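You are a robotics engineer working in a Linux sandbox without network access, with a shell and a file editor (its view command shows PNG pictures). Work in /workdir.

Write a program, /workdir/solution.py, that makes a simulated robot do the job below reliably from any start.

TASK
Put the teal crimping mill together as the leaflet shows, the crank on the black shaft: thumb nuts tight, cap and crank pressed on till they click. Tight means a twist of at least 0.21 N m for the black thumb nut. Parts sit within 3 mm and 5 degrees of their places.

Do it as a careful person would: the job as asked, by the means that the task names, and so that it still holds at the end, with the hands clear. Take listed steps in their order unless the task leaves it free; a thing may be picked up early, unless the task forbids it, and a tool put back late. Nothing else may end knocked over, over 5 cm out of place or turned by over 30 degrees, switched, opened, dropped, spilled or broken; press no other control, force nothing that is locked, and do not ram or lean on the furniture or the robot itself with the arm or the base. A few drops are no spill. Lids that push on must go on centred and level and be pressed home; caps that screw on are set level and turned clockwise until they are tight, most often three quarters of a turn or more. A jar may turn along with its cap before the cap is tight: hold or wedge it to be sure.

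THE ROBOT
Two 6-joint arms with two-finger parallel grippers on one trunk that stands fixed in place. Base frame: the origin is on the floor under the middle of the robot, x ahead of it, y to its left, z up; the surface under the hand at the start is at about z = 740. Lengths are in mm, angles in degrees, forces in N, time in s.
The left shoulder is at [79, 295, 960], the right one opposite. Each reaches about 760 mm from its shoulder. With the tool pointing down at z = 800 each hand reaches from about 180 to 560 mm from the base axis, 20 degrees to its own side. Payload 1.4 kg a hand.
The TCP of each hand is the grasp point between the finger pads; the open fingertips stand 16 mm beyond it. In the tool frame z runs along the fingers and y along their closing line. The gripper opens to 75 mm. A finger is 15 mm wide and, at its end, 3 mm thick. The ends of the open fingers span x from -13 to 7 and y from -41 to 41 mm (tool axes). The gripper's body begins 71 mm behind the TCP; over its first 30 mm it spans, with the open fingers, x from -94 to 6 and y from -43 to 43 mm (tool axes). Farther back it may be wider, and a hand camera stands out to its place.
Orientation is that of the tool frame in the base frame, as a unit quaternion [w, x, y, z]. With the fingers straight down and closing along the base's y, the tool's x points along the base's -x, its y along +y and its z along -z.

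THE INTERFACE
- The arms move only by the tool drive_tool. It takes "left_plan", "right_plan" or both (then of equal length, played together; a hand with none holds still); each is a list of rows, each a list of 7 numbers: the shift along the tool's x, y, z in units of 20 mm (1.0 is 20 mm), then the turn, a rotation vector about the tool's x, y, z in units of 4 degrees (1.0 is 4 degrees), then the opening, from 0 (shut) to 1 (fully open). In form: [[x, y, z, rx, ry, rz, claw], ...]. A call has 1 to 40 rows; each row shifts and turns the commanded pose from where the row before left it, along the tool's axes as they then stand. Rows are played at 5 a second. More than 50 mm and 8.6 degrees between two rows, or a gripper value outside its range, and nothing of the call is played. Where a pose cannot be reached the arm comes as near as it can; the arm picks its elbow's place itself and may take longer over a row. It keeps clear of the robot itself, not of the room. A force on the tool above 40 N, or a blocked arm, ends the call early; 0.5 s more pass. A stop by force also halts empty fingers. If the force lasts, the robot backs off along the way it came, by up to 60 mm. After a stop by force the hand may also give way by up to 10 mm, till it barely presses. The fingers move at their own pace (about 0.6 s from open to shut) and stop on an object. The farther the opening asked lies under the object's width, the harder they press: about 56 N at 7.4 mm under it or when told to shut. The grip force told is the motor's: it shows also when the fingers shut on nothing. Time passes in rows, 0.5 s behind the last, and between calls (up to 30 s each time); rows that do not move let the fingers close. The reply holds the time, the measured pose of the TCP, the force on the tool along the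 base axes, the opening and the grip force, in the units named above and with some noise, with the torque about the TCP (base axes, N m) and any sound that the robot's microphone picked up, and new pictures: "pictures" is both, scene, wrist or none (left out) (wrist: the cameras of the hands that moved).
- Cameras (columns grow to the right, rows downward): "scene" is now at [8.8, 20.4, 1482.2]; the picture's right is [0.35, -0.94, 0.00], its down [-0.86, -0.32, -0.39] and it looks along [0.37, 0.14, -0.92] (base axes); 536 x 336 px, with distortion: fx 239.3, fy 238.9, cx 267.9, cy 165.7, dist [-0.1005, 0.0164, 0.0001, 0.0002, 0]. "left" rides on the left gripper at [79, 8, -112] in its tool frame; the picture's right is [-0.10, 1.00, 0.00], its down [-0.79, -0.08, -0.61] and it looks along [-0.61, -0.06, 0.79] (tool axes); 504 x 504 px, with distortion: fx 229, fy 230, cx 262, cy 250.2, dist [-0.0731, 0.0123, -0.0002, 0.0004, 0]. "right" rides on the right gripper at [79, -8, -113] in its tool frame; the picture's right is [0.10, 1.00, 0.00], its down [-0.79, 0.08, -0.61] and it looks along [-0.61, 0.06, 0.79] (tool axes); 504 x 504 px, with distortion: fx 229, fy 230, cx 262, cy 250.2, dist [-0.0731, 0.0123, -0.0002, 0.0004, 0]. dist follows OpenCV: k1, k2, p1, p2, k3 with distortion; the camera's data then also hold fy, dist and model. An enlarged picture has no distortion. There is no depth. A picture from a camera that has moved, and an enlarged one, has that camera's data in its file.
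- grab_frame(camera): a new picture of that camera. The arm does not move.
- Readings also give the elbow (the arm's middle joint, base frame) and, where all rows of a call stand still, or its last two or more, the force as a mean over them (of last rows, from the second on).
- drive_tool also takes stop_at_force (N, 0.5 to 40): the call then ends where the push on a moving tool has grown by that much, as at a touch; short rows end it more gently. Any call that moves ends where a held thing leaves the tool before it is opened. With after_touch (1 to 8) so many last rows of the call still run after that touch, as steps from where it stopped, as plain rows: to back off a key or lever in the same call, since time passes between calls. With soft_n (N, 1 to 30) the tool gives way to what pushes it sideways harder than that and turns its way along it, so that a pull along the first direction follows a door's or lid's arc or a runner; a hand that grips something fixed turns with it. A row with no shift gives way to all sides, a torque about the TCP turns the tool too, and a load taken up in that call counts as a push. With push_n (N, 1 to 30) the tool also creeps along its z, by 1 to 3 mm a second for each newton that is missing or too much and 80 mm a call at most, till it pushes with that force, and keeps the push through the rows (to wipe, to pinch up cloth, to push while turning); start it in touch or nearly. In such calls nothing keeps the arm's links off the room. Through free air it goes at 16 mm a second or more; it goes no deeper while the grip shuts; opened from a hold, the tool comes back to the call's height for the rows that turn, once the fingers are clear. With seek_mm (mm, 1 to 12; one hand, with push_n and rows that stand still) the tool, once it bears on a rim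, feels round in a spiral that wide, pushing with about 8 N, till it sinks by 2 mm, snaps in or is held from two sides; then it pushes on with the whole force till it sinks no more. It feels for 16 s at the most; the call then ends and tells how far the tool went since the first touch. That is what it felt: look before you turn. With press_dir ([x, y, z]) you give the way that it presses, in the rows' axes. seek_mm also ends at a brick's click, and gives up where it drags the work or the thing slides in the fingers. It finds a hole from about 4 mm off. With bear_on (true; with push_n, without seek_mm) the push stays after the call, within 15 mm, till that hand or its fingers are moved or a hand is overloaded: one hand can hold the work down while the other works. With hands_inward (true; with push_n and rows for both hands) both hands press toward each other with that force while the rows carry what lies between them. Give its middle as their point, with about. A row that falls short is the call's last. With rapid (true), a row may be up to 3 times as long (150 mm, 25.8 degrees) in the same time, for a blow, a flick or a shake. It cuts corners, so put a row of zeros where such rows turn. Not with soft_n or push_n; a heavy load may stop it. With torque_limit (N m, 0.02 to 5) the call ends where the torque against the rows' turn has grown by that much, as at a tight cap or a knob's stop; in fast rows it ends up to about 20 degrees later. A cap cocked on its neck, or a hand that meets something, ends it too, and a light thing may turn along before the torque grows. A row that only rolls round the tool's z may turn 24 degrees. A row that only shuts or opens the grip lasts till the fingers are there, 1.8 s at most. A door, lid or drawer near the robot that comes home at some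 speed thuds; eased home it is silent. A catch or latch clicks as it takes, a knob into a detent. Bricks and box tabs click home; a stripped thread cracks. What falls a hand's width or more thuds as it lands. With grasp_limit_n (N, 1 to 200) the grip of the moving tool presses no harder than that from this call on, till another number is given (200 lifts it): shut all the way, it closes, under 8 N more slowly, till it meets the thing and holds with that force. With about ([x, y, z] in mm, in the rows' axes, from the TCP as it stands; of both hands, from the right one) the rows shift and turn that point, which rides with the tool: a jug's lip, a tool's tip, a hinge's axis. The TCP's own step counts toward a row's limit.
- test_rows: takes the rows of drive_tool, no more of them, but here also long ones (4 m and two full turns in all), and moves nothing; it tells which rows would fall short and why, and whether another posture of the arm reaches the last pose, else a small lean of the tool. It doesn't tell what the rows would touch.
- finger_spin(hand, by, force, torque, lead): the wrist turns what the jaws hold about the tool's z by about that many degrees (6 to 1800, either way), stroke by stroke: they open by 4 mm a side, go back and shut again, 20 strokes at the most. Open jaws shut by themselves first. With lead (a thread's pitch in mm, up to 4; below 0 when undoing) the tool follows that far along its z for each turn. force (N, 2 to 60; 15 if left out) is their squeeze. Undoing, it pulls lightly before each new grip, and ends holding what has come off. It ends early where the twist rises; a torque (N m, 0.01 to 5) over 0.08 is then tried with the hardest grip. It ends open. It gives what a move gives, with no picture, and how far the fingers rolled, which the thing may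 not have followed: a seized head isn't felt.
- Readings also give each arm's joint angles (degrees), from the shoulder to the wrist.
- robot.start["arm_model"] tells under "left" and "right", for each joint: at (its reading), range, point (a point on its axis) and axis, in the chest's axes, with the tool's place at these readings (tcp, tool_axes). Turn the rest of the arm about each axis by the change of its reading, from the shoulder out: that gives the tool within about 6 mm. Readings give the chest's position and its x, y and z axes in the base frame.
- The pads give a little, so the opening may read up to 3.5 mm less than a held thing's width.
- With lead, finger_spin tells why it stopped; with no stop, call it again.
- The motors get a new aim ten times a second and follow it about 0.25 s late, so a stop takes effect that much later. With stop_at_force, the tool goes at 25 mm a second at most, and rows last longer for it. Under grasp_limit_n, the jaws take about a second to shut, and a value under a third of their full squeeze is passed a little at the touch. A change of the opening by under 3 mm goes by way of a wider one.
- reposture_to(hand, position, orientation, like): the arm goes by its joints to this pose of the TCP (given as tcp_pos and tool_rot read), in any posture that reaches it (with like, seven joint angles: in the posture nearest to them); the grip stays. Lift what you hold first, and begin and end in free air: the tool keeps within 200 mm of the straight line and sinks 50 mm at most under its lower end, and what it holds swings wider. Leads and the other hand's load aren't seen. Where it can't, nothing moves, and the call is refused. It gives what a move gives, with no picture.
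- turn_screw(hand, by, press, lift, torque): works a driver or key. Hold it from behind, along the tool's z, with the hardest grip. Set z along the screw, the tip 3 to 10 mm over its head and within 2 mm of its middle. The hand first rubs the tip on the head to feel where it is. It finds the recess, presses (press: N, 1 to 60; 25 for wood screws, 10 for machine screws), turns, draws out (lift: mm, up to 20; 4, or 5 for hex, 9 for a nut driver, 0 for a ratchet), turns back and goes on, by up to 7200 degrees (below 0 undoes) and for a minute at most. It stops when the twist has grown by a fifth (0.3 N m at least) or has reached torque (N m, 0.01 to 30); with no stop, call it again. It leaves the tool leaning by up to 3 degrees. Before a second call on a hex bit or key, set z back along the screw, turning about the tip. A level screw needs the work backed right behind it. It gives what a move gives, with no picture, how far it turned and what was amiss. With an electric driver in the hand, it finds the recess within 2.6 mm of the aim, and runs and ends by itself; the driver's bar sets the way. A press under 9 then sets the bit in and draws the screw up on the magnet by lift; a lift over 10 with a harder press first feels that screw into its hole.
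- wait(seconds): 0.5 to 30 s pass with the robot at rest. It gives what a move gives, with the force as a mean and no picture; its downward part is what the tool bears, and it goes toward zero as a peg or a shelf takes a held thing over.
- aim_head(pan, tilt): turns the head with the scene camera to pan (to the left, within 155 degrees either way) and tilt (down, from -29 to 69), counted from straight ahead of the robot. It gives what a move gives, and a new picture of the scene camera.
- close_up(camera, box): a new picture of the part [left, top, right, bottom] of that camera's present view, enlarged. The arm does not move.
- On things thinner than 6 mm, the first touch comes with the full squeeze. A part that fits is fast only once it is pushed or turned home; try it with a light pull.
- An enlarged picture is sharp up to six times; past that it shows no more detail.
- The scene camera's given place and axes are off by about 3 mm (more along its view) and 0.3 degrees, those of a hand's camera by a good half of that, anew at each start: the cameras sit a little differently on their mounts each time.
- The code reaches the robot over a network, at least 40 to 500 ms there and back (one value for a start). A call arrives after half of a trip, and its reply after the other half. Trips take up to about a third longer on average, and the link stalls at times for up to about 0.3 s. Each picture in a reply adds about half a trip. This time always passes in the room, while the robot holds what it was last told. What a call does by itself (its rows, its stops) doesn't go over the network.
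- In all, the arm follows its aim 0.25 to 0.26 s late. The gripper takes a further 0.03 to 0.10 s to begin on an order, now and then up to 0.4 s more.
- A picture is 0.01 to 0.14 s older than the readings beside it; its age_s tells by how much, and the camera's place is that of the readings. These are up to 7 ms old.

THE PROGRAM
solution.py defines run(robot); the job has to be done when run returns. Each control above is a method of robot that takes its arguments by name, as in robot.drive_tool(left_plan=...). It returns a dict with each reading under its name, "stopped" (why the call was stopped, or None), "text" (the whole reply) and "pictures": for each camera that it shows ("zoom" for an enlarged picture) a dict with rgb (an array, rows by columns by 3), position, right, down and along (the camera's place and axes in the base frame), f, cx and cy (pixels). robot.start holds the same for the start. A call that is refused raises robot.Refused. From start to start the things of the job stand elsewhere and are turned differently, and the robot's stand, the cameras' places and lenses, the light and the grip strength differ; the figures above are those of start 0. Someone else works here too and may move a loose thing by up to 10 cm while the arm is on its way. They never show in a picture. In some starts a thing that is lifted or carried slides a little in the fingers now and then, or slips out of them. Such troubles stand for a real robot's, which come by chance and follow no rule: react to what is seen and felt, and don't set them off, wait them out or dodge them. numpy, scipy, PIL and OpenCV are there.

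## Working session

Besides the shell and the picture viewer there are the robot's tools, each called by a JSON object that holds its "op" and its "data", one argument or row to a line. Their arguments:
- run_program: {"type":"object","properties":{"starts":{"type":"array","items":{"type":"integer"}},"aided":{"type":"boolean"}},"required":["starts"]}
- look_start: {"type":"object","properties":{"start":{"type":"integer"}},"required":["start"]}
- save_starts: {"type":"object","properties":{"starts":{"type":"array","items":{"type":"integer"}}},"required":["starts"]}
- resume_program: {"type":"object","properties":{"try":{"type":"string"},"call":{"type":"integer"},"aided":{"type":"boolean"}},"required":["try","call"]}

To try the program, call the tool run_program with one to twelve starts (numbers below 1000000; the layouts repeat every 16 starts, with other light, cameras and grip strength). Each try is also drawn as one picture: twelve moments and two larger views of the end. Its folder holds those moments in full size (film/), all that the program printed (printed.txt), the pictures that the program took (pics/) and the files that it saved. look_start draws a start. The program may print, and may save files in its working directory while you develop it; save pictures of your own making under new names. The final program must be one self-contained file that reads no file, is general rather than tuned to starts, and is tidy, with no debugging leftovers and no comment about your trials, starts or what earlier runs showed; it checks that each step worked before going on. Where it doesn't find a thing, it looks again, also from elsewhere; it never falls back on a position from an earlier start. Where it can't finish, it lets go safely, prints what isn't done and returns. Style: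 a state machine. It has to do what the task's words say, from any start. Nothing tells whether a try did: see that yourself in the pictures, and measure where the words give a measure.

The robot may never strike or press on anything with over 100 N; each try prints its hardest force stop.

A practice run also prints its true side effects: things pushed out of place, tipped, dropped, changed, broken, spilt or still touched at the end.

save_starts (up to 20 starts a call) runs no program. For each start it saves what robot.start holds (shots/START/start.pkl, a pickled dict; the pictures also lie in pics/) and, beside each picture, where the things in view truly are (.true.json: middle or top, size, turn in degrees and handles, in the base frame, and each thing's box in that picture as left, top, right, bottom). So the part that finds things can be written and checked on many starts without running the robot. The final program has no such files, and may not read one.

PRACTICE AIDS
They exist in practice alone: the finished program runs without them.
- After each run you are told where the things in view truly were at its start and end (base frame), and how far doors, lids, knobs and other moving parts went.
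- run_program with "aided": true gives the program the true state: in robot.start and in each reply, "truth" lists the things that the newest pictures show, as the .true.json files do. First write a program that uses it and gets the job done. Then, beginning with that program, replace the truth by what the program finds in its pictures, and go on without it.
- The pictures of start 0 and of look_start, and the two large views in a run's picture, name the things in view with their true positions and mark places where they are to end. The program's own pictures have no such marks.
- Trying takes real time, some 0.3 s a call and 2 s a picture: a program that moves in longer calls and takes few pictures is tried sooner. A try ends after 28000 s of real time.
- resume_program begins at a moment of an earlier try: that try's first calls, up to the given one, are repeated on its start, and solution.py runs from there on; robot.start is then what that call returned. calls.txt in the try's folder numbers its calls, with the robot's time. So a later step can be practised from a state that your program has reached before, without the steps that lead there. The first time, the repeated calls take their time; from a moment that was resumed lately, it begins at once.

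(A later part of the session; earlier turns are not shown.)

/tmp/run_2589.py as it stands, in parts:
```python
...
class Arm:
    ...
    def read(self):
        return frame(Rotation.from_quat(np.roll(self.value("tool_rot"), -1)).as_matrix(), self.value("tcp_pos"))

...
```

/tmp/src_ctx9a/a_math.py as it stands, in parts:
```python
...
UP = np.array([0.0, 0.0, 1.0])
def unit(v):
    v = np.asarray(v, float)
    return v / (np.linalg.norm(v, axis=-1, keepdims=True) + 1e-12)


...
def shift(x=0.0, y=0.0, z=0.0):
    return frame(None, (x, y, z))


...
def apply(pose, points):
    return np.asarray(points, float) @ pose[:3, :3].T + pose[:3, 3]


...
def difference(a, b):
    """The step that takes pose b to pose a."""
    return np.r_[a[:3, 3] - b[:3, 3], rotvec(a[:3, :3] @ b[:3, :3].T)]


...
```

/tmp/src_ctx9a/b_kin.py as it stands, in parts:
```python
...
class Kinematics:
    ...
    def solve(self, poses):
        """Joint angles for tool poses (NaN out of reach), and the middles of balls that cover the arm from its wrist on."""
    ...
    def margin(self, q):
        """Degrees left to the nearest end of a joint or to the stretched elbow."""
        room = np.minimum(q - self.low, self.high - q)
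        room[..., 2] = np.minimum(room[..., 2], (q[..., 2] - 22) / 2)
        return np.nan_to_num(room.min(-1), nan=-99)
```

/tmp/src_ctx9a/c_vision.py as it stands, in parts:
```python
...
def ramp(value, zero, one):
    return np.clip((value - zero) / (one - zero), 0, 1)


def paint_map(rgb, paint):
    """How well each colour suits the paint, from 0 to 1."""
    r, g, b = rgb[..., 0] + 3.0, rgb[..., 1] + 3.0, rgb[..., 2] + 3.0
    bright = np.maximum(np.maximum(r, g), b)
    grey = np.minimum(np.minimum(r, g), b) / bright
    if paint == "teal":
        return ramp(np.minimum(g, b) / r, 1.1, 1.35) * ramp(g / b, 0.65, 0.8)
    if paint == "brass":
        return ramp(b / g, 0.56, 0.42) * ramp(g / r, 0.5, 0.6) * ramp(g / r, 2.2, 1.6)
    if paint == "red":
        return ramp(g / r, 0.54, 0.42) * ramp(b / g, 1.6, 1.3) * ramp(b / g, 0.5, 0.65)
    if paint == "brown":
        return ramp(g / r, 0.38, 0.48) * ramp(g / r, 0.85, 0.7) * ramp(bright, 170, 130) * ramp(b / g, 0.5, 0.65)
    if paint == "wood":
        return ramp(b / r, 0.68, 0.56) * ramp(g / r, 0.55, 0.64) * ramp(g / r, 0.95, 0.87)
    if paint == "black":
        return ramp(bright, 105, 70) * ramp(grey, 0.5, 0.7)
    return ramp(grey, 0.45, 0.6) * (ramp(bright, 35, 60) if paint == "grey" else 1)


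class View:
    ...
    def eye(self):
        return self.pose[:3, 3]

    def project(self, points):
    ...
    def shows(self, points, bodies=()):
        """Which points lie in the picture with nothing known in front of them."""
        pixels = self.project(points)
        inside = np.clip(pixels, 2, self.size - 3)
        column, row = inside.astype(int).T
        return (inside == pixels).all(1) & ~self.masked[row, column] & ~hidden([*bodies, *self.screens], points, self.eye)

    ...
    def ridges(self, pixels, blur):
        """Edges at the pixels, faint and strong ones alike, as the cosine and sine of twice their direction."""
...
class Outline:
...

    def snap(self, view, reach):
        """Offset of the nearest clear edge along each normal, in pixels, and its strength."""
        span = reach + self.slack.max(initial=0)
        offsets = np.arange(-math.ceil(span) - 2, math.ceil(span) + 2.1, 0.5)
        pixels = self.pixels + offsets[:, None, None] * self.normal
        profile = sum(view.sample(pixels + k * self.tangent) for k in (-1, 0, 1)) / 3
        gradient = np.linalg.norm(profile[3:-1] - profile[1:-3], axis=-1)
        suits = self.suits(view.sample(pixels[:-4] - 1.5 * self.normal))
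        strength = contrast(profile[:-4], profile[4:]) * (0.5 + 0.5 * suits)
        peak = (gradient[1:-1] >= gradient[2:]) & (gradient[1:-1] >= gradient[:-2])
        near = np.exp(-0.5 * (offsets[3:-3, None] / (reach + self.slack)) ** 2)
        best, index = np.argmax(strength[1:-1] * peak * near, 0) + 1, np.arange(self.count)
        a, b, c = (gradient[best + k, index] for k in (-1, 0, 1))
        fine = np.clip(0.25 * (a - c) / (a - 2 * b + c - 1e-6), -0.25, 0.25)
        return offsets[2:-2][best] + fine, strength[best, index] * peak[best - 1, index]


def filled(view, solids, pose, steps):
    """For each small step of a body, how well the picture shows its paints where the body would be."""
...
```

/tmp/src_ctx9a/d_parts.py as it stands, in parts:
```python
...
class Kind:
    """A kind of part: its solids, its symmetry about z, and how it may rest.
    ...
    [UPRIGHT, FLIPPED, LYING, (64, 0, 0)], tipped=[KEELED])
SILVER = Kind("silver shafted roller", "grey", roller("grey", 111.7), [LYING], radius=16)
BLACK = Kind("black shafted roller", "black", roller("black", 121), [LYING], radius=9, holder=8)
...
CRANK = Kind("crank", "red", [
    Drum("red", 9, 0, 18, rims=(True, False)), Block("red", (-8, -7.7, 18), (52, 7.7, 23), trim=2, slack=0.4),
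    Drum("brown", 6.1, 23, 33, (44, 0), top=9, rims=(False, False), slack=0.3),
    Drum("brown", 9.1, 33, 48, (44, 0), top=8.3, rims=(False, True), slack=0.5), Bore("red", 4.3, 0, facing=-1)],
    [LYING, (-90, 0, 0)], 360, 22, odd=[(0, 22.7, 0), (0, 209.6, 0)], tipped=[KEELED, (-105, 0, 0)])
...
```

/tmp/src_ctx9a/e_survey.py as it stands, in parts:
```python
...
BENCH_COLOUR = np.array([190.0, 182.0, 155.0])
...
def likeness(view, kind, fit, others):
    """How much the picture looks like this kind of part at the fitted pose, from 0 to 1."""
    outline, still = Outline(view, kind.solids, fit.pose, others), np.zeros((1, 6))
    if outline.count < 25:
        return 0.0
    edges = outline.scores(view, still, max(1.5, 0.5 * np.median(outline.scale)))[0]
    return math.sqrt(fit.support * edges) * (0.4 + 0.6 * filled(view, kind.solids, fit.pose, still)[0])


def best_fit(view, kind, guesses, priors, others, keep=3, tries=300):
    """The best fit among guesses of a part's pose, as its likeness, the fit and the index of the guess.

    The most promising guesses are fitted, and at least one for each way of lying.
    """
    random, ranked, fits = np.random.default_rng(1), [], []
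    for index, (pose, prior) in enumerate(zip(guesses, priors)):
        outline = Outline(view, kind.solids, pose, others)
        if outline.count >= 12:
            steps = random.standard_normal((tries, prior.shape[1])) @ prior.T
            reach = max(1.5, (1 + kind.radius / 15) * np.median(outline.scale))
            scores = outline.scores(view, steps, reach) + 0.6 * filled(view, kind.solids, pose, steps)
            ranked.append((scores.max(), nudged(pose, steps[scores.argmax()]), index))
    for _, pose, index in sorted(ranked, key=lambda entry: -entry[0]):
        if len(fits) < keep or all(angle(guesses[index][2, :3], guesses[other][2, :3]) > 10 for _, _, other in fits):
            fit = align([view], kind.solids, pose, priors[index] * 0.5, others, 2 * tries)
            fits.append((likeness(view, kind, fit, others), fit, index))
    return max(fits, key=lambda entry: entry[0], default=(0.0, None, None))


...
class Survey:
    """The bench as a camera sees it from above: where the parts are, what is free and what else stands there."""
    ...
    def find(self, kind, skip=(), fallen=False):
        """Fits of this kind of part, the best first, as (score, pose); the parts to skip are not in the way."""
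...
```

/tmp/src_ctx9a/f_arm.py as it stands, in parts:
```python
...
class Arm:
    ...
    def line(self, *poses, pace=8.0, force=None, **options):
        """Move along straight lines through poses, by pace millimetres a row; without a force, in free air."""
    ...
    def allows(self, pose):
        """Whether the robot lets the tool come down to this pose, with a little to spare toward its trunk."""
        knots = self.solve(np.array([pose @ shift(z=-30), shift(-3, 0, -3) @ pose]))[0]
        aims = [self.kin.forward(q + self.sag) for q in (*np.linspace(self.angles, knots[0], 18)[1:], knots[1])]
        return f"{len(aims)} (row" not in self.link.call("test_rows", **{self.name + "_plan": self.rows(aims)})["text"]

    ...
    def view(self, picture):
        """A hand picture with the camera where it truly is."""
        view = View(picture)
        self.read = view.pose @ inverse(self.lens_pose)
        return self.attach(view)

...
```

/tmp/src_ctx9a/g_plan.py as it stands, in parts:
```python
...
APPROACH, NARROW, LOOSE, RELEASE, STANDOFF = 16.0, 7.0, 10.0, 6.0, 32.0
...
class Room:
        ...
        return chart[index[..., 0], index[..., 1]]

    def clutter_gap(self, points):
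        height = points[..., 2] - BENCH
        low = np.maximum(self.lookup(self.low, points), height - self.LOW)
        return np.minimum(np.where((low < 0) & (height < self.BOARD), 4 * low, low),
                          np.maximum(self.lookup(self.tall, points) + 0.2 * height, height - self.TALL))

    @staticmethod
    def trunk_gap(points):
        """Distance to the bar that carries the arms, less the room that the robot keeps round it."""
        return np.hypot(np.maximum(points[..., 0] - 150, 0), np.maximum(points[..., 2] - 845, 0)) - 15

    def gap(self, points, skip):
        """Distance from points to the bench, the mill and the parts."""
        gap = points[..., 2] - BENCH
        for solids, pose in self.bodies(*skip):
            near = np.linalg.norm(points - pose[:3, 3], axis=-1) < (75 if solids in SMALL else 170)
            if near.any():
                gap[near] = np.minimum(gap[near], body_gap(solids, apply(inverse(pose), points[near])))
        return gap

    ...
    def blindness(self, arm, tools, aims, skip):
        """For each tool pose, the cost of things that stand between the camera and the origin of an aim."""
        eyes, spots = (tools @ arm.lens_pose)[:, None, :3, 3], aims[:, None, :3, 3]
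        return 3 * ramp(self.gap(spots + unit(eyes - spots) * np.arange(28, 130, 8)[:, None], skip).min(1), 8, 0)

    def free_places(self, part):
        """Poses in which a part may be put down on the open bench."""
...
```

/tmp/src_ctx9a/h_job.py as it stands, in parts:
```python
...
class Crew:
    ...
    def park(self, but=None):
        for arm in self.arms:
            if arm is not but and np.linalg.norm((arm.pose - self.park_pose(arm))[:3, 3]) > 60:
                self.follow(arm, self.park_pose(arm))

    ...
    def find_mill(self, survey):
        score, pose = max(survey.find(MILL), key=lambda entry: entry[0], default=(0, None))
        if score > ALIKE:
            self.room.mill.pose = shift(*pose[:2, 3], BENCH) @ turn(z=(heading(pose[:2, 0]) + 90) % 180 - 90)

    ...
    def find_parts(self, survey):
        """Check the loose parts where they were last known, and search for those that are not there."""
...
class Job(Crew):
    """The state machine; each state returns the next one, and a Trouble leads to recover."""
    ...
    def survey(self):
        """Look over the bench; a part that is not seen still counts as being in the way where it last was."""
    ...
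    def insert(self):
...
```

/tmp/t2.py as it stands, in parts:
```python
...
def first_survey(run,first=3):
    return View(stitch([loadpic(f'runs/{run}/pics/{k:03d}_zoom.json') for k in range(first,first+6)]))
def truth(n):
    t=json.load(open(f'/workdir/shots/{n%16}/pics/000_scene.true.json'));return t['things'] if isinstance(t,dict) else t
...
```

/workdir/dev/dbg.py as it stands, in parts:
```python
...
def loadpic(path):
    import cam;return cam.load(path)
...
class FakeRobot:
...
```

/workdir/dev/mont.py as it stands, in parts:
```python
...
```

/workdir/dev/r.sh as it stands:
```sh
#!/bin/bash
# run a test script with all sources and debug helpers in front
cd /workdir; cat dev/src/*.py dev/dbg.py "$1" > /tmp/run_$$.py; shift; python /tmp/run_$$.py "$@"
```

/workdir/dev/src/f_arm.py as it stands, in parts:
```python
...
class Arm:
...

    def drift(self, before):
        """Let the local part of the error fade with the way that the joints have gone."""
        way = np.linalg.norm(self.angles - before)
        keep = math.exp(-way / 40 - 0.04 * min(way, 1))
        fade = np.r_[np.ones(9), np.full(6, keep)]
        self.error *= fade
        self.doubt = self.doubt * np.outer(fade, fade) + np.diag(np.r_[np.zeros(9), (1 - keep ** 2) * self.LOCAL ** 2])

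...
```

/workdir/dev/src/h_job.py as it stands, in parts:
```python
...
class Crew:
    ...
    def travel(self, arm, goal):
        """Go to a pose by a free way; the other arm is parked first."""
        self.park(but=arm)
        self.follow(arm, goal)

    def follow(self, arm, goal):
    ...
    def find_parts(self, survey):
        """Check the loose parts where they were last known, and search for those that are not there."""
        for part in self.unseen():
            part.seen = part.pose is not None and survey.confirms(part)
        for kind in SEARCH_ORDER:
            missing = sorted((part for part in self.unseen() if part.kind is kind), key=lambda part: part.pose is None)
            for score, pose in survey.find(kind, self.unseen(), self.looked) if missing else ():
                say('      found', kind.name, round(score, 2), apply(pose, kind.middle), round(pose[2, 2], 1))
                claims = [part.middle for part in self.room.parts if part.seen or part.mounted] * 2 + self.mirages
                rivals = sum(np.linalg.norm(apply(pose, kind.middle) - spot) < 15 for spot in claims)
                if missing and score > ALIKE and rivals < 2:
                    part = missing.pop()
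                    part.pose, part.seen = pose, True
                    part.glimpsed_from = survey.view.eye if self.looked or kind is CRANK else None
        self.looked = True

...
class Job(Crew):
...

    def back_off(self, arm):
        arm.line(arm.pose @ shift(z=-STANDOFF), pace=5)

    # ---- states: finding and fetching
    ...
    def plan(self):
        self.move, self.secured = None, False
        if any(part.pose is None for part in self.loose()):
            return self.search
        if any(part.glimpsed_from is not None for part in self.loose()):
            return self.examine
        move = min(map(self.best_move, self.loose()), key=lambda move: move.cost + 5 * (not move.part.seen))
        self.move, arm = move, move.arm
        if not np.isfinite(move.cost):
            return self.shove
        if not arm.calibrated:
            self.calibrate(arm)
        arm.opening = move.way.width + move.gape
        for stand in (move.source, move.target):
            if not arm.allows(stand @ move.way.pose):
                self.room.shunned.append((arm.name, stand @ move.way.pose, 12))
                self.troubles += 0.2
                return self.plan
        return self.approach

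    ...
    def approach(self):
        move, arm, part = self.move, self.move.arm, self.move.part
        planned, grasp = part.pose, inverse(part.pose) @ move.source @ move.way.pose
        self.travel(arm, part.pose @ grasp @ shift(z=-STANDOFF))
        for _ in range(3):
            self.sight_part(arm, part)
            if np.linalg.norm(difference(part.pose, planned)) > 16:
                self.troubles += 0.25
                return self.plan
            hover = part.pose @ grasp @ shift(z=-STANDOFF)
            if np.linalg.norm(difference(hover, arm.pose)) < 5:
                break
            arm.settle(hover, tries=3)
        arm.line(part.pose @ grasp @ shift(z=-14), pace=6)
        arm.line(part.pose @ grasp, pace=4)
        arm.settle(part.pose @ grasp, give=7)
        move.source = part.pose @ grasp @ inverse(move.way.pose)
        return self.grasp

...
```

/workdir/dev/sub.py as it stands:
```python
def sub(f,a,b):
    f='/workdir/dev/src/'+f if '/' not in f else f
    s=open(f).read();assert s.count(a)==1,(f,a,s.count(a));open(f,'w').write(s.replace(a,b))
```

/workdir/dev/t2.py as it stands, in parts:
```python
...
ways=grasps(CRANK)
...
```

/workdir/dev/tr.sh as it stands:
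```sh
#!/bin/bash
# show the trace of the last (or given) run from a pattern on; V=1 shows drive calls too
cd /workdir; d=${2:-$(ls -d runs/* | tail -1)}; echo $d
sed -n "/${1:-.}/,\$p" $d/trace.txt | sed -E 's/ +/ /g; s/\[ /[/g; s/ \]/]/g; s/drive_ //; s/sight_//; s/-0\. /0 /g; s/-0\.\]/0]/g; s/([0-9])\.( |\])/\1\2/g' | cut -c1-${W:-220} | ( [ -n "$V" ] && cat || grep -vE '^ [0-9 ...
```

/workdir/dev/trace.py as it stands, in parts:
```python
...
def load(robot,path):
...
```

View /tmp/m.png

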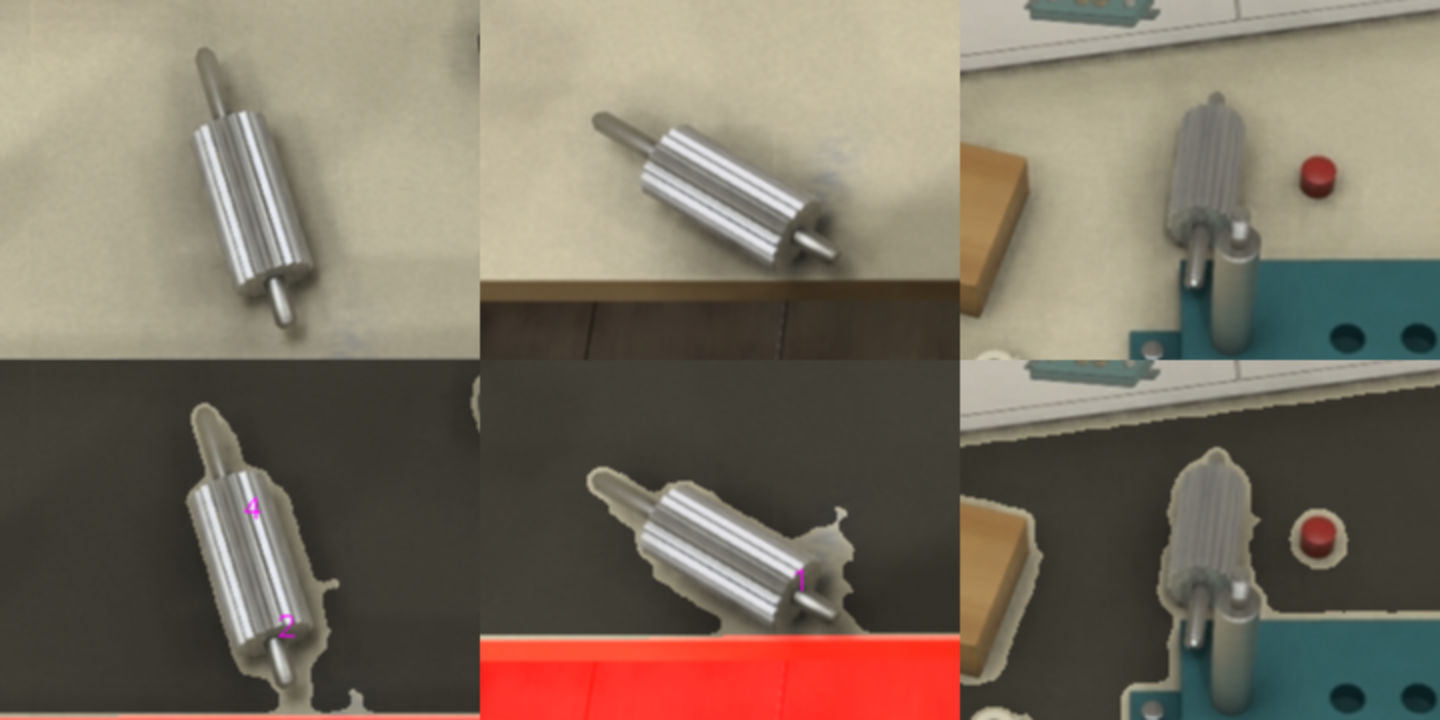

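```bash
cd /workdir; export OMP_NUM_THREADS=1 OPENBLAS_NUM_THREADS=1; (echo LIB=1; cat dev/t_survey.py; cat <<'E'
ims=[]
for run in ('039_start102','032_start1','039_start109','039_start100','039_start111'):
    n=int(run.split('start')[1]);job=Job(FakeRobot(n));S=Survey(first_survey(run),job.room);job.find_mill(S)
    t=next(np.array(t['centre']) for t in truth(n) if 'silver' in t['name']);u=S.view.project(t).astype(int)
    rgb=S.rgb;shade=rgb.sum(-1)/BENCH_COLOUR.sum();tint=np.linalg.norm(rgb/(shade[...,None]+0.01)-BENCH_COLOUR,axis=-1)
    cool=(rgb[...,2]+3)/(rgb[...,0]+3)
    g=lambda m:cv2.cvtColor(np.uint8(np.clip(m,0,1)*255),cv2.COLOR_GRAY2BGR)
    ims.append(np.vstack([cv2.getRectSubPix(x,(240,160),tuple(map(float,u))) for x in (np.uint8(np.clip(rgb[:,:,::-1],0,255)),g(S.edges),g(paint_map(rgb,'grey')*(1-S.bare)),g(ramp(cool,.8,1)))]))
cv2.imwrite('/tmp/m.png',np.hstack(ims))
E
) > /tmp/t2.py; dev/r.sh /tmp/t2.py
```

```text
(no output)
```

View /tmp/m.png

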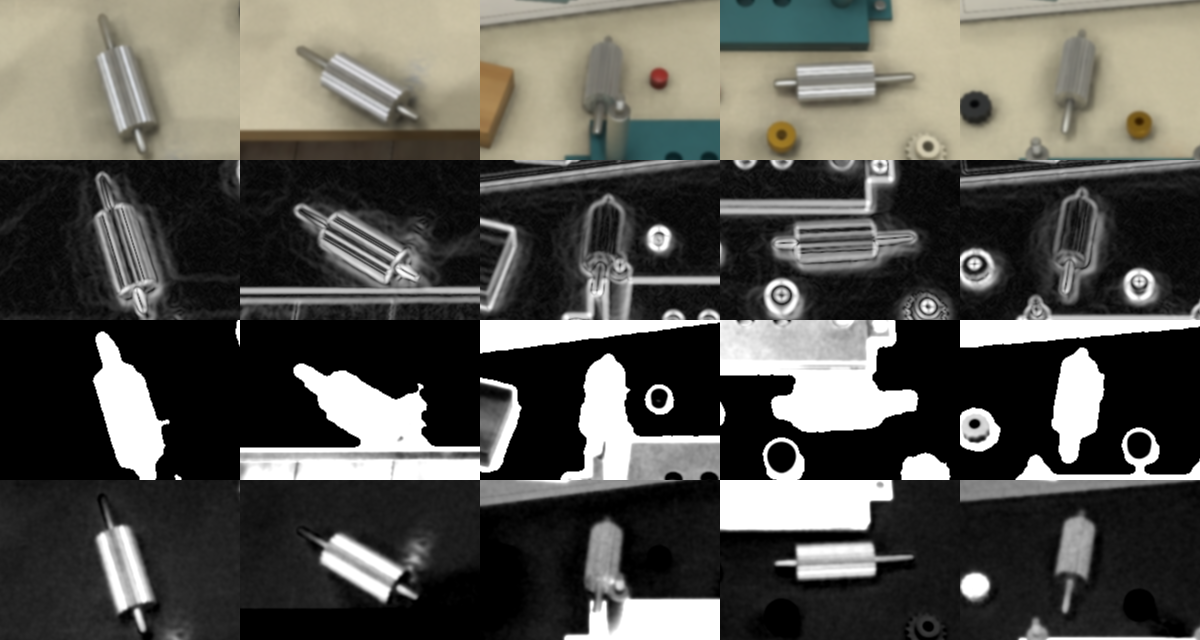

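```bash
cd /workdir; W=170 dev/tr.sh "^plan \[186" runs/039_start109 | head -22;  d=runs/039_start109/ov; python dev/mont.py /tmp/m.png 3 0.8 $d/19[0-6]_1_*.jpg $d/196_2*; grep -h "_[12] sight_grip" runs/039_start*/trace.txt | awk '{print $4}' | sort -n | awk '{a[NR]=$1} END{print NR, a[1],a[2],a[5],a[10],a[20],a[50],a[int(NR/2)]}'
```

```text
runs/039_start109
plan [186] t=425 silver shafted roller (left)
 test hort: row 15, 16, 17, 18 (row 15: the arm would meet the other arm; short by 7.0 mm and 0.0 degrees; no clear posture reaches the last pose from here; it does with 
 4.5 left final lean 48 w 28.4 from [606.8 -42.4 754.4] to [474.4 -97.1 748] -160
plan [187] t=425 silver shafted roller (left)
 9.3 right stage lean 60 w 28.4 from [606.8 -42.4 754.4] to [389.9 168.4 754.6] 15
approach [189] t=425 silver shafted roller (left)
 residual [1.2 2.9 1.3 0.2 -0.4 -0.7] sag [0 0 -0.1 0.2 0.4 0.4]
 191_1 known_matches sup 0.36 n108 d [0.2 -0.6 -0.2 0.1 -0.1 0]
 191_2 known_matches sup 0.30 n94 d [-2.8 0.4 1.1 0.5 3 -0.6]
 likeness 0.41/85 0.33/88
 residual [-2.2 -1.2 -1.6 -0.2 0.5 0.4] sag [0 -0.1 0.2 0.3 0.3 0.2]
 = off target [217 -211.2 -0.2 4.8 7.8 -66.7]
 truth [555.0, -37.0, 757.0] tilt 86 yaw -96.0 z [736.0, 778.0] believed [551.6 -36.5 758.8]
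grasp [193] t=445 silver shafted roller (left)
 194 r n1 {'grasp_limit_n': 200} F [-1.5 0.2 -0.1] w 27.8
 residual [4.4 2.6 8.4 0.9 -1.5 0] sag [0 -1.5 1.6 -1.5 0.2 0.2]
 196_1 grip sup 0.16 n110 d [0.5 -0.1 0.6 0 -0.1 -0.3]
 196_2 grip sup 0.18 n108 d [1.4 -0.8 0.8 0 -0.5 -0.8]
 !! the silver shafted roller is not seen in the fingers
recover [196] t=448 silver shafted roller (left)
 197 wait r n0 {'seconds': 0.5} F [-0.3 -0.5 -0.6] w 27.7
725 0.16 0.18 0.25 0.29 0.31 0.39 0.56
```

View /tmp/m.png

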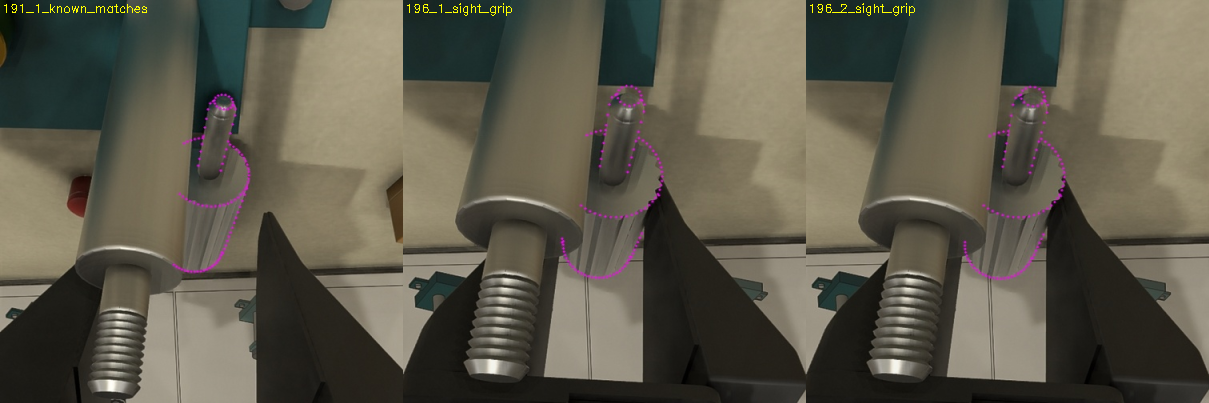

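```bash
cd /workdir; cp -r dev/src /tmp/src_ctx10a; cat dev/sub.py; python - <<'E'
import sys;sys.path.insert(0,'/workdir/dev')
from sub import sub
sub('b_kin.py','''        """Degrees left to the nearest end of a joint or to the stretched elbow."""
        room = np.minimum(q - self.low, self.high - q)
        room[..., 2] = np.minimum(room[..., 2], (q[..., 2] - 22) / 2)
''','''        """Degrees left to the nearest end of a joint; two millimetres left to the full stretch count as one."""
        room = np.minimum(q - self.low, self.high - q)
        room[..., 2] = np.minimum(room[..., 2], ((q[..., 2] - 14) ** 2 - 144) / 100)
''')
sub('f_arm.py','''    def drift(self, before):''','''    def reaches(self, *poses):
        return self.kin.margin(self.solve(np.array(poses))[0]).min() > 0

    def drift(self, before):''')
sub('h_job.py','''        arm.opening = move.way.width + move.gape
        for stand''','''        self.park(but=arm)
        arm.opening = move.way.width + move.gape
        for stand''')
sub('h_job.py','''    def back_off(self, arm):
        arm.line(arm.pose @ shift(z=-STANDOFF), pace=5)
''','''    @staticmethod
    def back_off(arm):
        """Draw the hand back along its fingers, as far as the arm allows."""
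        poses = [arm.pose @ shift(z=-share * STANDOFF) for share in (1, 0.75, 0.5, 0.25)]
        arm.line(next(filter(arm.reaches, poses), arm.pose), pace=5)
''')
sub('h_job.py','''            if np.linalg.norm(difference(part.pose, planned)) > 16:
                self.troubles += 0.25
                return self.plan
            hover = part.pose @ grasp @ shift(z=-STANDOFF)
''','''            hover = part.pose @ grasp @ shift(z=-STANDOFF)
            if np.linalg.norm(difference(part.pose, planned)) > 16 or not arm.reaches(hover, part.pose @ grasp):
                self.troubles += 0.25
                return self.plan
''')
sub('c_vision.py','''    def snap(self, view, reach):''','''    def all_round(self, view):
        """How well edges in the picture run along the outline in the direction in which they do so least."""
        x, y = self.normal.T
        along = (view.ridges(self.pixels[None], 1.4)[0] * np.c_[x * x - y * y, 2 * x * y]).sum(1)
        ways = self.normal.T / (1 + (self.slack / 1.7) ** 2)
        shares = np.linalg.solve(ways @ self.normal + 0.5 * np.eye(2), ways * along @ self.normal)
        return max(0.0, np.linalg.eigvals(shares).real.min())

    def snap(self, view, reach):''')
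sub('c_vision.py','''    if paint == "black":
        return''','''    if paint == "steel":
        return ramp(b / r, 0.85, 0.9) * ramp(b / r, 1.25, 1.1) * ramp(bright, 60, 85)
    if paint == "black":
        return''')
sub('e_survey.py','''    return math.sqrt(fit.support * edges) * (0.4 + 0.6 * filled(view, kind.solids, fit.pose, still)[0])''',
'''    support = min(fit.support, 2.2 * outline.all_round(view))
    return math.sqrt(support * edges) * (0.4 + 0.6 * filled(view, kind.solids, fit.pose, still)[0])''')
sub('e_survey.py','''    The most promising guesses are fitted, and at least one for each way of lying.
''','''    The most promising guesses are fitted, and at least one for each way of lying. A mostly hidden one counts for less.
''')
sub('e_survey.py','''            fits.append((likeness(view, kind, fit, others), fit, index))''','''            in_sight = ramp(view.shows(apply(fit.pose, kind.points), others).mean(), 0.2, 0.6)
            fits.append((in_sight * likeness(view, kind, fit, others), fit, index))''')
sub('d_parts.py','''SILVER = Kind("silver shafted roller", "grey",''','''SILVER = Kind("silver shafted roller", "steel",''')
sub('g_plan.py','''        eyes, spots = (tools @ arm.lens_pose)[:, None, :3, 3], aims[:, None, :3, 3]
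        return 3 * ramp(self.gap(spots + unit(eyes - spots) * np.arange(28, 130, 8)[:, None], skip).min(1), 8, 0)
''','''        eyes, spots = (tools @ arm.lens_pose)[:, None, :3, 3], aims[:, None, :3, 3]
        rays = spots + unit(eyes - spots) * np.arange(28, 150, 8)[:, None]
        return 3 * ramp(np.minimum(self.gap(rays, skip), self.trunk_gap(rays)).min(1), 8, 0)
''')
sub('h_job.py','''                    part.glimpsed_from = survey.view.eye if self.looked or kind is CRANK else None
''','''                    crowded = kind is SILVER and self.room.gap(apply(pose, kind.points) + 3 * UP, [part]).min() < 1
                    part.glimpsed_from = survey.view.eye if self.looked or crowded or kind is CRANK else None
''')
E
export OMP_NUM_THREADS=1 OPENBLAS_NUM_THREADS=1
(dev/r.sh dev/t_survey.py 039_start10{0..7} 009_start{0,1} > /tmp/s1 & dev/r.sh dev/t_survey.py 039_start10{8,9} 039_start11{0,1} 032_start{0,1,2,3} 009_start{2,3} >/tmp/s2; wait); cat /tmp/s1 /tmp/s2
```

```text
def sub(f,a,b):
    f='/workdir/dev/src/'+f if '/' not in f else f
    s=open(f).read();assert s.count(a)==1,(f,a,s.count(a));open(f,'w').write(s.replace(a,b))
100: brid 72/09  nut 65/06  blac 42/00  cran 56/11  bush 74/21  cap 57/16  silv 40/21  gear 38/20  32s
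101: brid 70/00  nut 64/00  blac 45/02  cran 56/10  bush 64/19  cap 55/18  silv 36/02  gear 42/03  34s
102: brid 73/03  nut 64/00  blac 42/02  cran 53/12  bush 39/22  cap 57/23  silv  0/12! gear 37/07  30s
103: brid 73/08  nut 60/11  blac 44/00  cran 54/13  bush 69/21  cap 56/18  silv 32/14  gear 39/20  35s
104: brid 73/09  nut 66/07  blac 43/00  cran 52/10  bush 66/21  cap 58/14  silv 41/14  gear 39/18  31s
105: brid 75/06  nut 64/10  blac 44/01  cran 56/13  bush 69/21  cap 60/29! silv 42/11  gear 33/01  27s
106: brid 72/01  nut 64/00  blac 43/06  cran 60/09  bush 66/22  cap 56/16  silv 38/23  gear 41/03  28s
107: brid 74/06  nut 66/02  blac 44/00  cran 57/13  bush 65/20  cap 62/18  silv 30/12  gear 37/19  30s
  0: brid 75/06  nut 63/11  blac 44/12  cran 39/11  bush 69/19  cap 53/17  silv 37/15  gear 36/22  28s
  1: brid 73/02  nut 65/08  blac 44/09  cran 56/11  bush 67/22  cap 56/18  silv 38/09  gear 39/01  27s
108: brid 74/12  nut 62/06  blac 44/11  cran 58/11  bush 75/18  cap 54/18  silv 39/13  gear 35/20  31s
109: brid 75/12  nut 66/05  blac 44/06  cran 47/11  bush 70/23  cap 56/19  silv 41/20  gear 41/01  30s
110: brid 74/11  nut 65/01  blac 42/02  cran 60/12  bush 67/21  cap 59/26  silv 39/13  gear 40/11  35s
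111: brid 73/07  nut 67/00  blac 41/10  cran 33/10  bush 68/21  cap 62/17  silv 41/15  gear 39/03  35s
  0: brid 75/07  nut 62/10  blac 43/12  cran 38/11  bush 70/19  cap 55/17  silv 37/13  gear 33/20  34s
  1: brid 74/02  nut 65/11  blac 43/08  cran 57/12  bush 67/20  cap 57/19  silv 36/06  gear 39/02  29s
  2: brid 72/10  nut 64/00  blac 42/00  cran 57/11  bush 68/22  cap 56/17  silv 39/20  gear 40/20  31s
  3: brid 74/07  nut 64/03  blac 46/08  cran 59/12  bush 66/22  cap 56/18  silv 39/20  gear 40/01  27s
  2: brid 72/09  nut 64/08  blac 43/00  cran 57/12  bush 67/22  cap 58/17  silv 37/25  gear 40/20  28s
  3: brid 74/04  nut 64/00  blac 46/06  cran 59/09  bush 66/23  cap 58/18  silv 37/14  gear 39/09  26s
```

```bash
cd /workdir; export OMP_NUM_THREADS=1 OPENBLAS_NUM_THREADS=1; python - <<'E'
import sys;sys.path.insert(0,'/workdir/dev')
from sub import sub
sub('e_survey.py','support = min(fit.support, 2.2 * outline.all_round(view))','support = min(fit.support, (2 + kind.size / 50) * outline.all_round(view))')
E
(echo LIB=1; cat dev/t_survey.py; cat <<'E'
for run in ('039_start102','039_start107','039_start103','039_start109'):
    n=int(run.split('start')[1]);job=Job(FakeRobot(n));S=Survey(first_survey(run),job.room);job.find_mill(S)
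    job.find_parts(S);p=next(p for p in job.room.parts if p.kind is SILVER)
    print(run,[(round(s,2),apply(q,SILVER.middle)) for s,q in S.find(SILVER,[p])[:1]],p.glimpsed_from,[t['centre'] for t in truth(n) if 'silver' in t['name']])
E
) > /tmp/t2.py; dev/r.sh /tmp/t2.py; cat dev/t_plan.py
```

```text
039_start102 [(np.float64(0.35), array([232.08, 100.74, 754.64]))] None [[250.0, 111.0, 754.0]]
039_start107 [(np.float64(0.36), array([356.06, -47.89, 754.64]))] None [[362.0, -49.0, 754.0]]
039_start103 [(np.float64(0.37), array([267.65,  37.83, 754.64]))] None [[267.0, 37.0, 754.0]]
039_start109 [(np.float64(0.41), array([549.81, -38.79, 754.64]))] [  20.6   -0.1 1489.5] [[555.0, -37.0, 757.0]]
import os
def world(s):
    job=Job(FakeRobot(s));f=f'/tmp/world{s}.pkl'
    d=pickle.load(open(f'runs/009_start{s}/survey.pkl','rb'));S=Survey(View(stitch(d["tiles"])),job.room)
    if not os.path.exists(f):
        job.park=lambda:0;job.head_survey=lambda *a:S;job.survey()
        pickle.dump([p.pose for p in (job.room.mill,*job.room.parts)],open(f,'wb'))
    for p,q in zip((job.room.mill,*job.room.parts),pickle.load(open(f,'rb'))): p.pose=q
    for p in job.room.parts: p.seen=True;p.glimpsed_from=None
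    job.room.holders=None;job.room.chart(S);job.truth=d['truth']
    for a in job.arms: a.calibrated=True;a.allows=lambda p:True
    return job
for s in map(int,sys.argv[1:]):
    t0=time.time();job=world(s);line=f'{s} {time.time()-t0:.0f}s mill{job.room.mill.pose[:2,3].round()}';t0=time.time()
    for p in job.room.parts:
        T=[np.linalg.norm(p.middle-t['centre']) for t in job.truth if p.kind.name in t['name']] if p.pose is not None else [999]
        if T and min(T)>14: line+=f' BAD {p.kind.name} {min(T):.0f}'
    n=0
    while job.todo and n<20:
        n+=1
        try: job.plan()
        except Trouble as e: line+=f' X({e})';job.todo.pop(0);continue
        m=job.move;line+=f' {m.part.kind.name[:3]}:{m.arm.name[0]}{angle(m.way.pose[:3,2],-UP):.0f}/{m.cost:.1f}'+('' if m.final else '>')+('N' if m.gape<10 else '')+'R'*m.way.rough
        m.part.pose=m.target
        if m.part.kind is CRANK: line+=f' w{m.way.width} yaw{heading(m.target[:2,0]):.0f}'
        if m.final: m.part.mounted=True;job.finish()
    print(line,f'{time.time()-t0:.0f}s',flush=True)
```

```bash
cd /workdir; export OMP_NUM_THREADS=1 OPENBLAS_NUM_THREADS=1; rm -f /tmp/world*.pkl; python - <<'E'
s=open('/workdir/dev/t_plan.py').read()
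s=s.replace("    d=pickle.load(open(f'runs/009_start{s}/survey.pkl','rb'));S=","""    if s<12: d=pickle.load(open(f'runs/009_start{s}/survey.pkl','rb'))
    else:
        t=json.load(open(f'/workdir/shots/{s}/pics/000_scene.true.json'))
        d=dict(tiles=[loadpic(f'runs/039_start{96+s}/pics/{k:03d}_zoom.json') for k in range(3,9)],truth=t['things'] if isinstance(t,dict) else t)
    job.park=lambda but=None:0;S=""").replace("job.park=lambda:0;","")
open('/workdir/dev/t_plan.py','w').write(s)
E
(timeout 570 dev/r.sh dev/t_plan.py 13 15 9 10 0 1 2 3 > /tmp/p1 2>&1 & timeout 570 dev/r.sh dev/t_plan.py 12 14 11 4 5 6 7 8 > /tmp/p2 2>&1; wait); cat /tmp/p1 /tmp/p2
```

```text
13 26s mill[ 474. -112.] bra:r0/0.8 bra:r38/1.3 sil:r60/8.5> sil:l60/1.6 bla:l44/0.7 bri:r32/3.0 thu:r0/0.2 thu:r22/0.5 gea:r12/0.0 gea:r22/0.1 sha:r32/0.9 cra:r60/3.7 w18 yaw180 41s
15 24s mill[428.  -5.] bra:l0/0.7 bra:l38/1.3 sil:r60/10.3>R sil:l60/1.6 bla:l12/0.1 bri:r32/1.9 thu:l0/0.2 thu:l22/0.5 gea:l12/0.0 gea:r12/0.0 sha:r12/0.6 cra:r60/8.0 w18 yaw-165 40s
9 27s mill[377. -61.] bra:l0/0.7 bra:r38/1.3 sil:l60/1.9 bla:l22/0.1 bri:r32/2.7 thu:l0/0.2 thu:l25/1.4 gea:l12/0.0 gea:r12/0.0 sha:r12/0.6 cra:l60/3.3 w18 yaw-75 31s
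10 26s mill[480.  -7.] bra:l0/0.7 bra:l38/1.3 sil:l60/1.6 bla:l22/0.1 bri:r22/5.7 thu:l0/0.2 thu:r32/0.7 gea:r22/0.1 gea:r22/0.1 sha:r22/0.7 cra:r60/3.6 w18 yaw-165 31s
0 25s mill[382.  42.] bra:l0/0.7 bra:l38/1.3 sil:l68/1.7 bla:l12/0.0 bri:r32/2.7 thu:l0/0.2 thu:l0/0.2 gea:l22/0.1 gea:r12/1.2 sha:l12/0.6 cra:l60/7.6 w18 yaw120 32s
1 23s mill[476.  42.] bra:l0/0.7 bra:l38/1.3 sil:l60/1.6 bla:l22/0.1 bri:r32/5.0 thu:l0/0.2 thu:l22/0.5 gea:l12/0.0 gea:l22/0.1 sha:l12/0.6 cra:r90/3.9 w18 yaw-180 28s
2 25s mill[467. -14.] BAD silver shafted roller 14 bra:l0/0.7 bra:l38/1.3 sil:l115/8.8> sil:l68/1.8 bla:l22/0.1 bri:r32/2.7 thu:l0/0.2 thu:r22/5.7 gea:r22/0.1 gea:l22/0.1 sha:l22/0.7 cra:r60/3.6 w18 yaw-165 40s
3 24s mill[431. -69.] bra:l0/0.7 bra:l38/1.3 sil:r68/1.9 bla:l22/0.2 bri:r32/2.7 thu:r0/0.2 thu:l44/1.0 gea:r12/0.0 gea:r32/0.3 sha:r12/0.6 cra:r60/3.5 w18 yaw-165 28s
12 36s mill[377.  40.] bra:l0/0.7 bra:l12/2.5 sil:l60/1.9 bla:l12/0.0 bri:r32/3.1 thu:l0/0.2 thu:l0/0.2 gea:r12/0.4 gea:l0/0.5 sha:l12/0.6 cra:l90/11.1> w5 yaw60 cra:l90/4.5 w18 yaw-0 38s
14 25s mill[374. -66.] bra:r0/0.7 bra:l38/1.3 sil:l90/8.1> sil:l60/1.7 bla:l22/0.1 bri:r32/2.7 thu:r0/0.2 thu:l22/0.5 gea:r12/0.0 gea:r12/0.0 sha:r12/0.6 cra:r90/11.3> w5 yaw120 cra:l60/4.5 w18 yaw105 42s
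11 24s mill[429.  40.] bra:l0/0.7 bra:l38/1.3 sil:r60/1.7 bla:l12/0.0 bri:r32/3.5 thu:l0/0.2 thu:l0/0.2 gea:l12/0.0 gea:l12/0.0 sha:l32/0.9 cra:r90/8.9> w5 yaw-120 cra:r60/3.6 w18 yaw-165 35s
4 26s mill[426. -18.] bra:r0/0.7 bra:l38/1.3 sil:r60/2.1 bla:l22/0.1 bri:r32/2.7 thu:l0/0.2 thu:r22/0.5 gea:l12/0.0 gea:r12/0.0 sha:r12/0.6 cra:r90/10.1> w18 yaw30 cra:r60/3.5 w18 yaw-165 41s
5 23s mill[478.  89.] bra:l38/1.3 bra:l32/1.4 sil:r60/1.6 bla:l12/0.0 bri:r12/7.9> bri:l32/2.0 thu:l0/0.2 thu:r32/0.7 gea:l12/0.0 gea:l32/3.0 sha:l12/0.6 cra:r75/3.7 w18 yaw-165 39s
6 24s mill[377. -58.] bra:l0/0.7 bra:l25/3.1 sil:l60/3.2 bla:l22/0.1 bri:r32/2.7 thu:l0/0.2 thu:l32/0.7 gea:l12/0.0 gea:r12/1.2 sha:l22/0.7 cra:l90/8.1> w5 yaw-90 cra:l90/2.8 w5 yaw-30 32s
7 24s mill[375.  -5.] bra:l0/0.7 bra:l38/1.3 sil:l48/1.7 bla:l12/0.0 bri:r32/2.7 thu:r22/0.6 thu:r12/1.0 gea:r12/0.0 gea:r22/0.2 sha:r0/0.7 cra:r60/3.5 w18 yaw-150 33s
8 23s mill[425. -10.] bra:l0/0.7 bra:r38/1.3 sil:l90/7.4> sil:l68/1.7 bla:l22/0.1 bri:r32/3.2 thu:l0/0.2 thu:l32/1.2 gea:r12/0.0 gea:r22/0.2 sha:l12/0.6 cra:r60/3.6 w18 yaw-165 35s
```

```bash
cd /workdir; grep -nE '^.{121,}$' dev/src/*.py | grep -v 'say(' | cut -c1-190; cat dev/src/a_math.py; python - <<'E'
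import ast,re,glob,collections
src=''.join(l for f in sorted(glob.glob('/workdir/dev/src/*.py')) for l in open(f) if not re.match(r' *say\(',l))
t=ast.parse(src);words=collections.Counter(re.findall(r'[A-Za-z_]\w*',src))
loads=set();stores=set()
for n in ast.walk(t):
    if isinstance(n,ast.Name): (loads if isinstance(n.ctx,ast.Load) else stores).add(n.id)
    elif isinstance(n,ast.Attribute): (loads if isinstance(n.ctx,ast.Load) else stores).add(n.attr)
    elif isinstance(n,(ast.FunctionDef,ast.ClassDef)): stores.add(n.name)
    elif isinstance(n,ast.alias): stores.add(n.asname or n.name)
print('unused',sorted(stores-loads))
for f in ast.walk(t):
    if isinstance(f,ast.FunctionDef):
        l={n.id for n in ast.walk(f) if isinstance(n,ast.Name) and isinstance(n.ctx,ast.Load)}
        s={n.id for n in ast.walk(f) if isinstance(n,ast.Name) and isinstance(n.ctx,ast.Store)}|{a.arg for a in f.args.args}
        if s-l-{'_','self'}: print(f.name,s-l-{'_','self'})
E
```

```text
dev/src/b_kin.py:40:        """Joint angles for tool poses (NaN out of reach), and the middles of balls that cover the arm from its wrist on."""
dev/src/c_vision.py:213:        return (inside == pixels).all(1) & ~self.masked[row, column] & ~hidden([*bodies, *self.screens], points, self.eye)
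dev/src/d_parts.py:24:        self.stages, odd, self.tipped = ([self.resting(turn(*rest)) for rest in rests] for rests in (stages, odd, tipped))
dev/src/d_parts.py:70:        Drum("grey", 3.9, STUD_TOP - 1.5, STUD_TOP, (0, side * POST_Y), top=2.95, rims=(False, True))))], [UPRIGHT], 180, 45)
dev/src/d_parts.py:84:    Bore("black", 4.37, 16), Bore("grey", 4.37, 0, facing=-1)], [UPRIGHT, FLIPPED, LYING], radius=13, odd=[(40, 0, 0)], tipped=[KEELED])
dev/src/f_arm.py:192:            aims += steps(aims[-1] if aims else self.aim, self.kin.forward(led + self.sag + self.PLAY * self.play), 45, 8.4)
dev/src/g_plan.py:70:        """The poses in which a part may rest on the bench or the mill, with its mark in line with an eye and a point."""
dev/src/g_plan.py:126:        merit = np.minimum(self.lookup(self.open, grid), kind.size + 45) - np.linalg.norm(grid[:, :2] - (300, 0), axis=1) / 12
dev/src/g_plan.py:233:    for stand in [rest @ turn(z=spin) for rest in kind.rests + kind.tipped for spin in ((0,) if kind.symmetry else (90, -90))]:
dev/src/g_plan.py:274:    ways = [off_the_bench(kind, way) for way in ways + [Grasp(way.pose, way.width, way.cost + 3, True) for way in rough]]
dev/src/g_plan.py:275:    return [way for way in ways if all(body_gap(kind.solids, apply(way.pose, hand_points(way.width + gape))).min() > -0.3
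dev/src/h_job.py:143:        tools = np.array([tool_pose(spot, yaw, lean) @ shift(back, 0, -distance - back / 2) for yaw, lean, back in stances])
dev/src/h_job.py:144:        costs = np.array([self.room.cost(arm, tools, FULL_OPENING, []) + np.abs(stances) @ (0, 0.025, 0.02) + (not arm.calibrated)
dev/src/h_job.py:303:        roomy, tight = (Reach(self.room, self.arms, part, [kind.squared(part.pose)], ways, gape) for gape in (APPROACH, NARROW))
dev/src/h_job.py:321:        return Move(cost[k, i, j], part, self.arms[i], ways[j], gape, source.stand[0, i, j], stands[k, i, j], k < len(seats))
"""Assemble the teal crimping mill with two arms, guided by the head and hand cameras."""
import collections
import itertools
import math

import cv2
import numpy as np
from scipy.spatial.transform import Rotation

# ---------------------------------------------------------------- geometry

BENCH = 740.0
UP = np.array([0.0, 0.0, 1.0])


def unit(v):
    v = np.asarray(v, float)
    return v / (np.linalg.norm(v, axis=-1, keepdims=True) + 1e-12)


def frame(rot=None, pos=(0, 0, 0)):
    pose = np.eye(4)
    if rot is not None:
        pose[:3, :3] = rot
    pose[:3, 3] = pos
    return pose


def shift(x=0.0, y=0.0, z=0.0):
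    return frame(None, (x, y, z))


def rotation(vec):
    """Rotation matrix of a rotation vector given in degrees."""
    return cv2.Rodrigues(np.radians(np.asarray(vec, float)))[0]


def turn(x=0.0, y=0.0, z=0.0):
    return frame(rotation((x, y, z)))


def rotvec(rot):
    return Rotation.from_matrix(rot[:3, :3]).as_rotvec(degrees=True)


def inverse(pose):
    return frame(pose[:3, :3].T, -pose[:3, :3].T @ pose[:3, 3])


def apply(pose, points):
    return np.asarray(points, float) @ pose[:3, :3].T + pose[:3, 3]


def nudged(pose, step):
    """The pose shifted by step[:3] and turned about its own origin by step[3:], in the outer axes."""
    return frame(rotation(step[3:6]) @ pose[:3, :3], pose[:3, 3] + step[:3])


def difference(a, b):
    """The step that takes pose b to pose a."""
    return np.r_[a[:3, 3] - b[:3, 3], rotvec(a[:3, :3] @ b[:3, :3].T)]


def steps(a, b, length, degrees):
    """Poses from after a up to b, no farther apart than the length and the degrees."""
    step = difference(b, a)
    count = int(max(np.linalg.norm(step[:3]) / length, np.linalg.norm(step[3:]) / degrees)) + 1
    return [nudged(a, step * (k + 1) / count) for k in range(count)]


def in_line(eye, points, height):
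    """Where the lines from an eye through points come to a height."""
    return eye + (points - eye) * (height - eye[2]) / (points[..., 2:] - eye[2])


def nearest_rotation(matrix):
    u, _, v = np.linalg.svd(matrix)
    return u @ v


def angle(a, b):
    return math.degrees(math.acos(np.clip(unit(a) @ unit(b), -1, 1)))


def heading(vec):
    return math.degrees(math.atan2(vec[1], vec[0]))


def wrap(degrees):
    return (degrees + 180) % 360 - 180


def tool_pose(pos, yaw=0.0, tilt=0.0):
    """Fingers down, leaning by tilt toward the heading yaw, with the closing line level."""
    return shift(*pos) @ turn(z=yaw) @ turn(y=180 - tilt)


unused ['_']
hides {'eye'}
edges {'eye'}
edges {'eye'}
```

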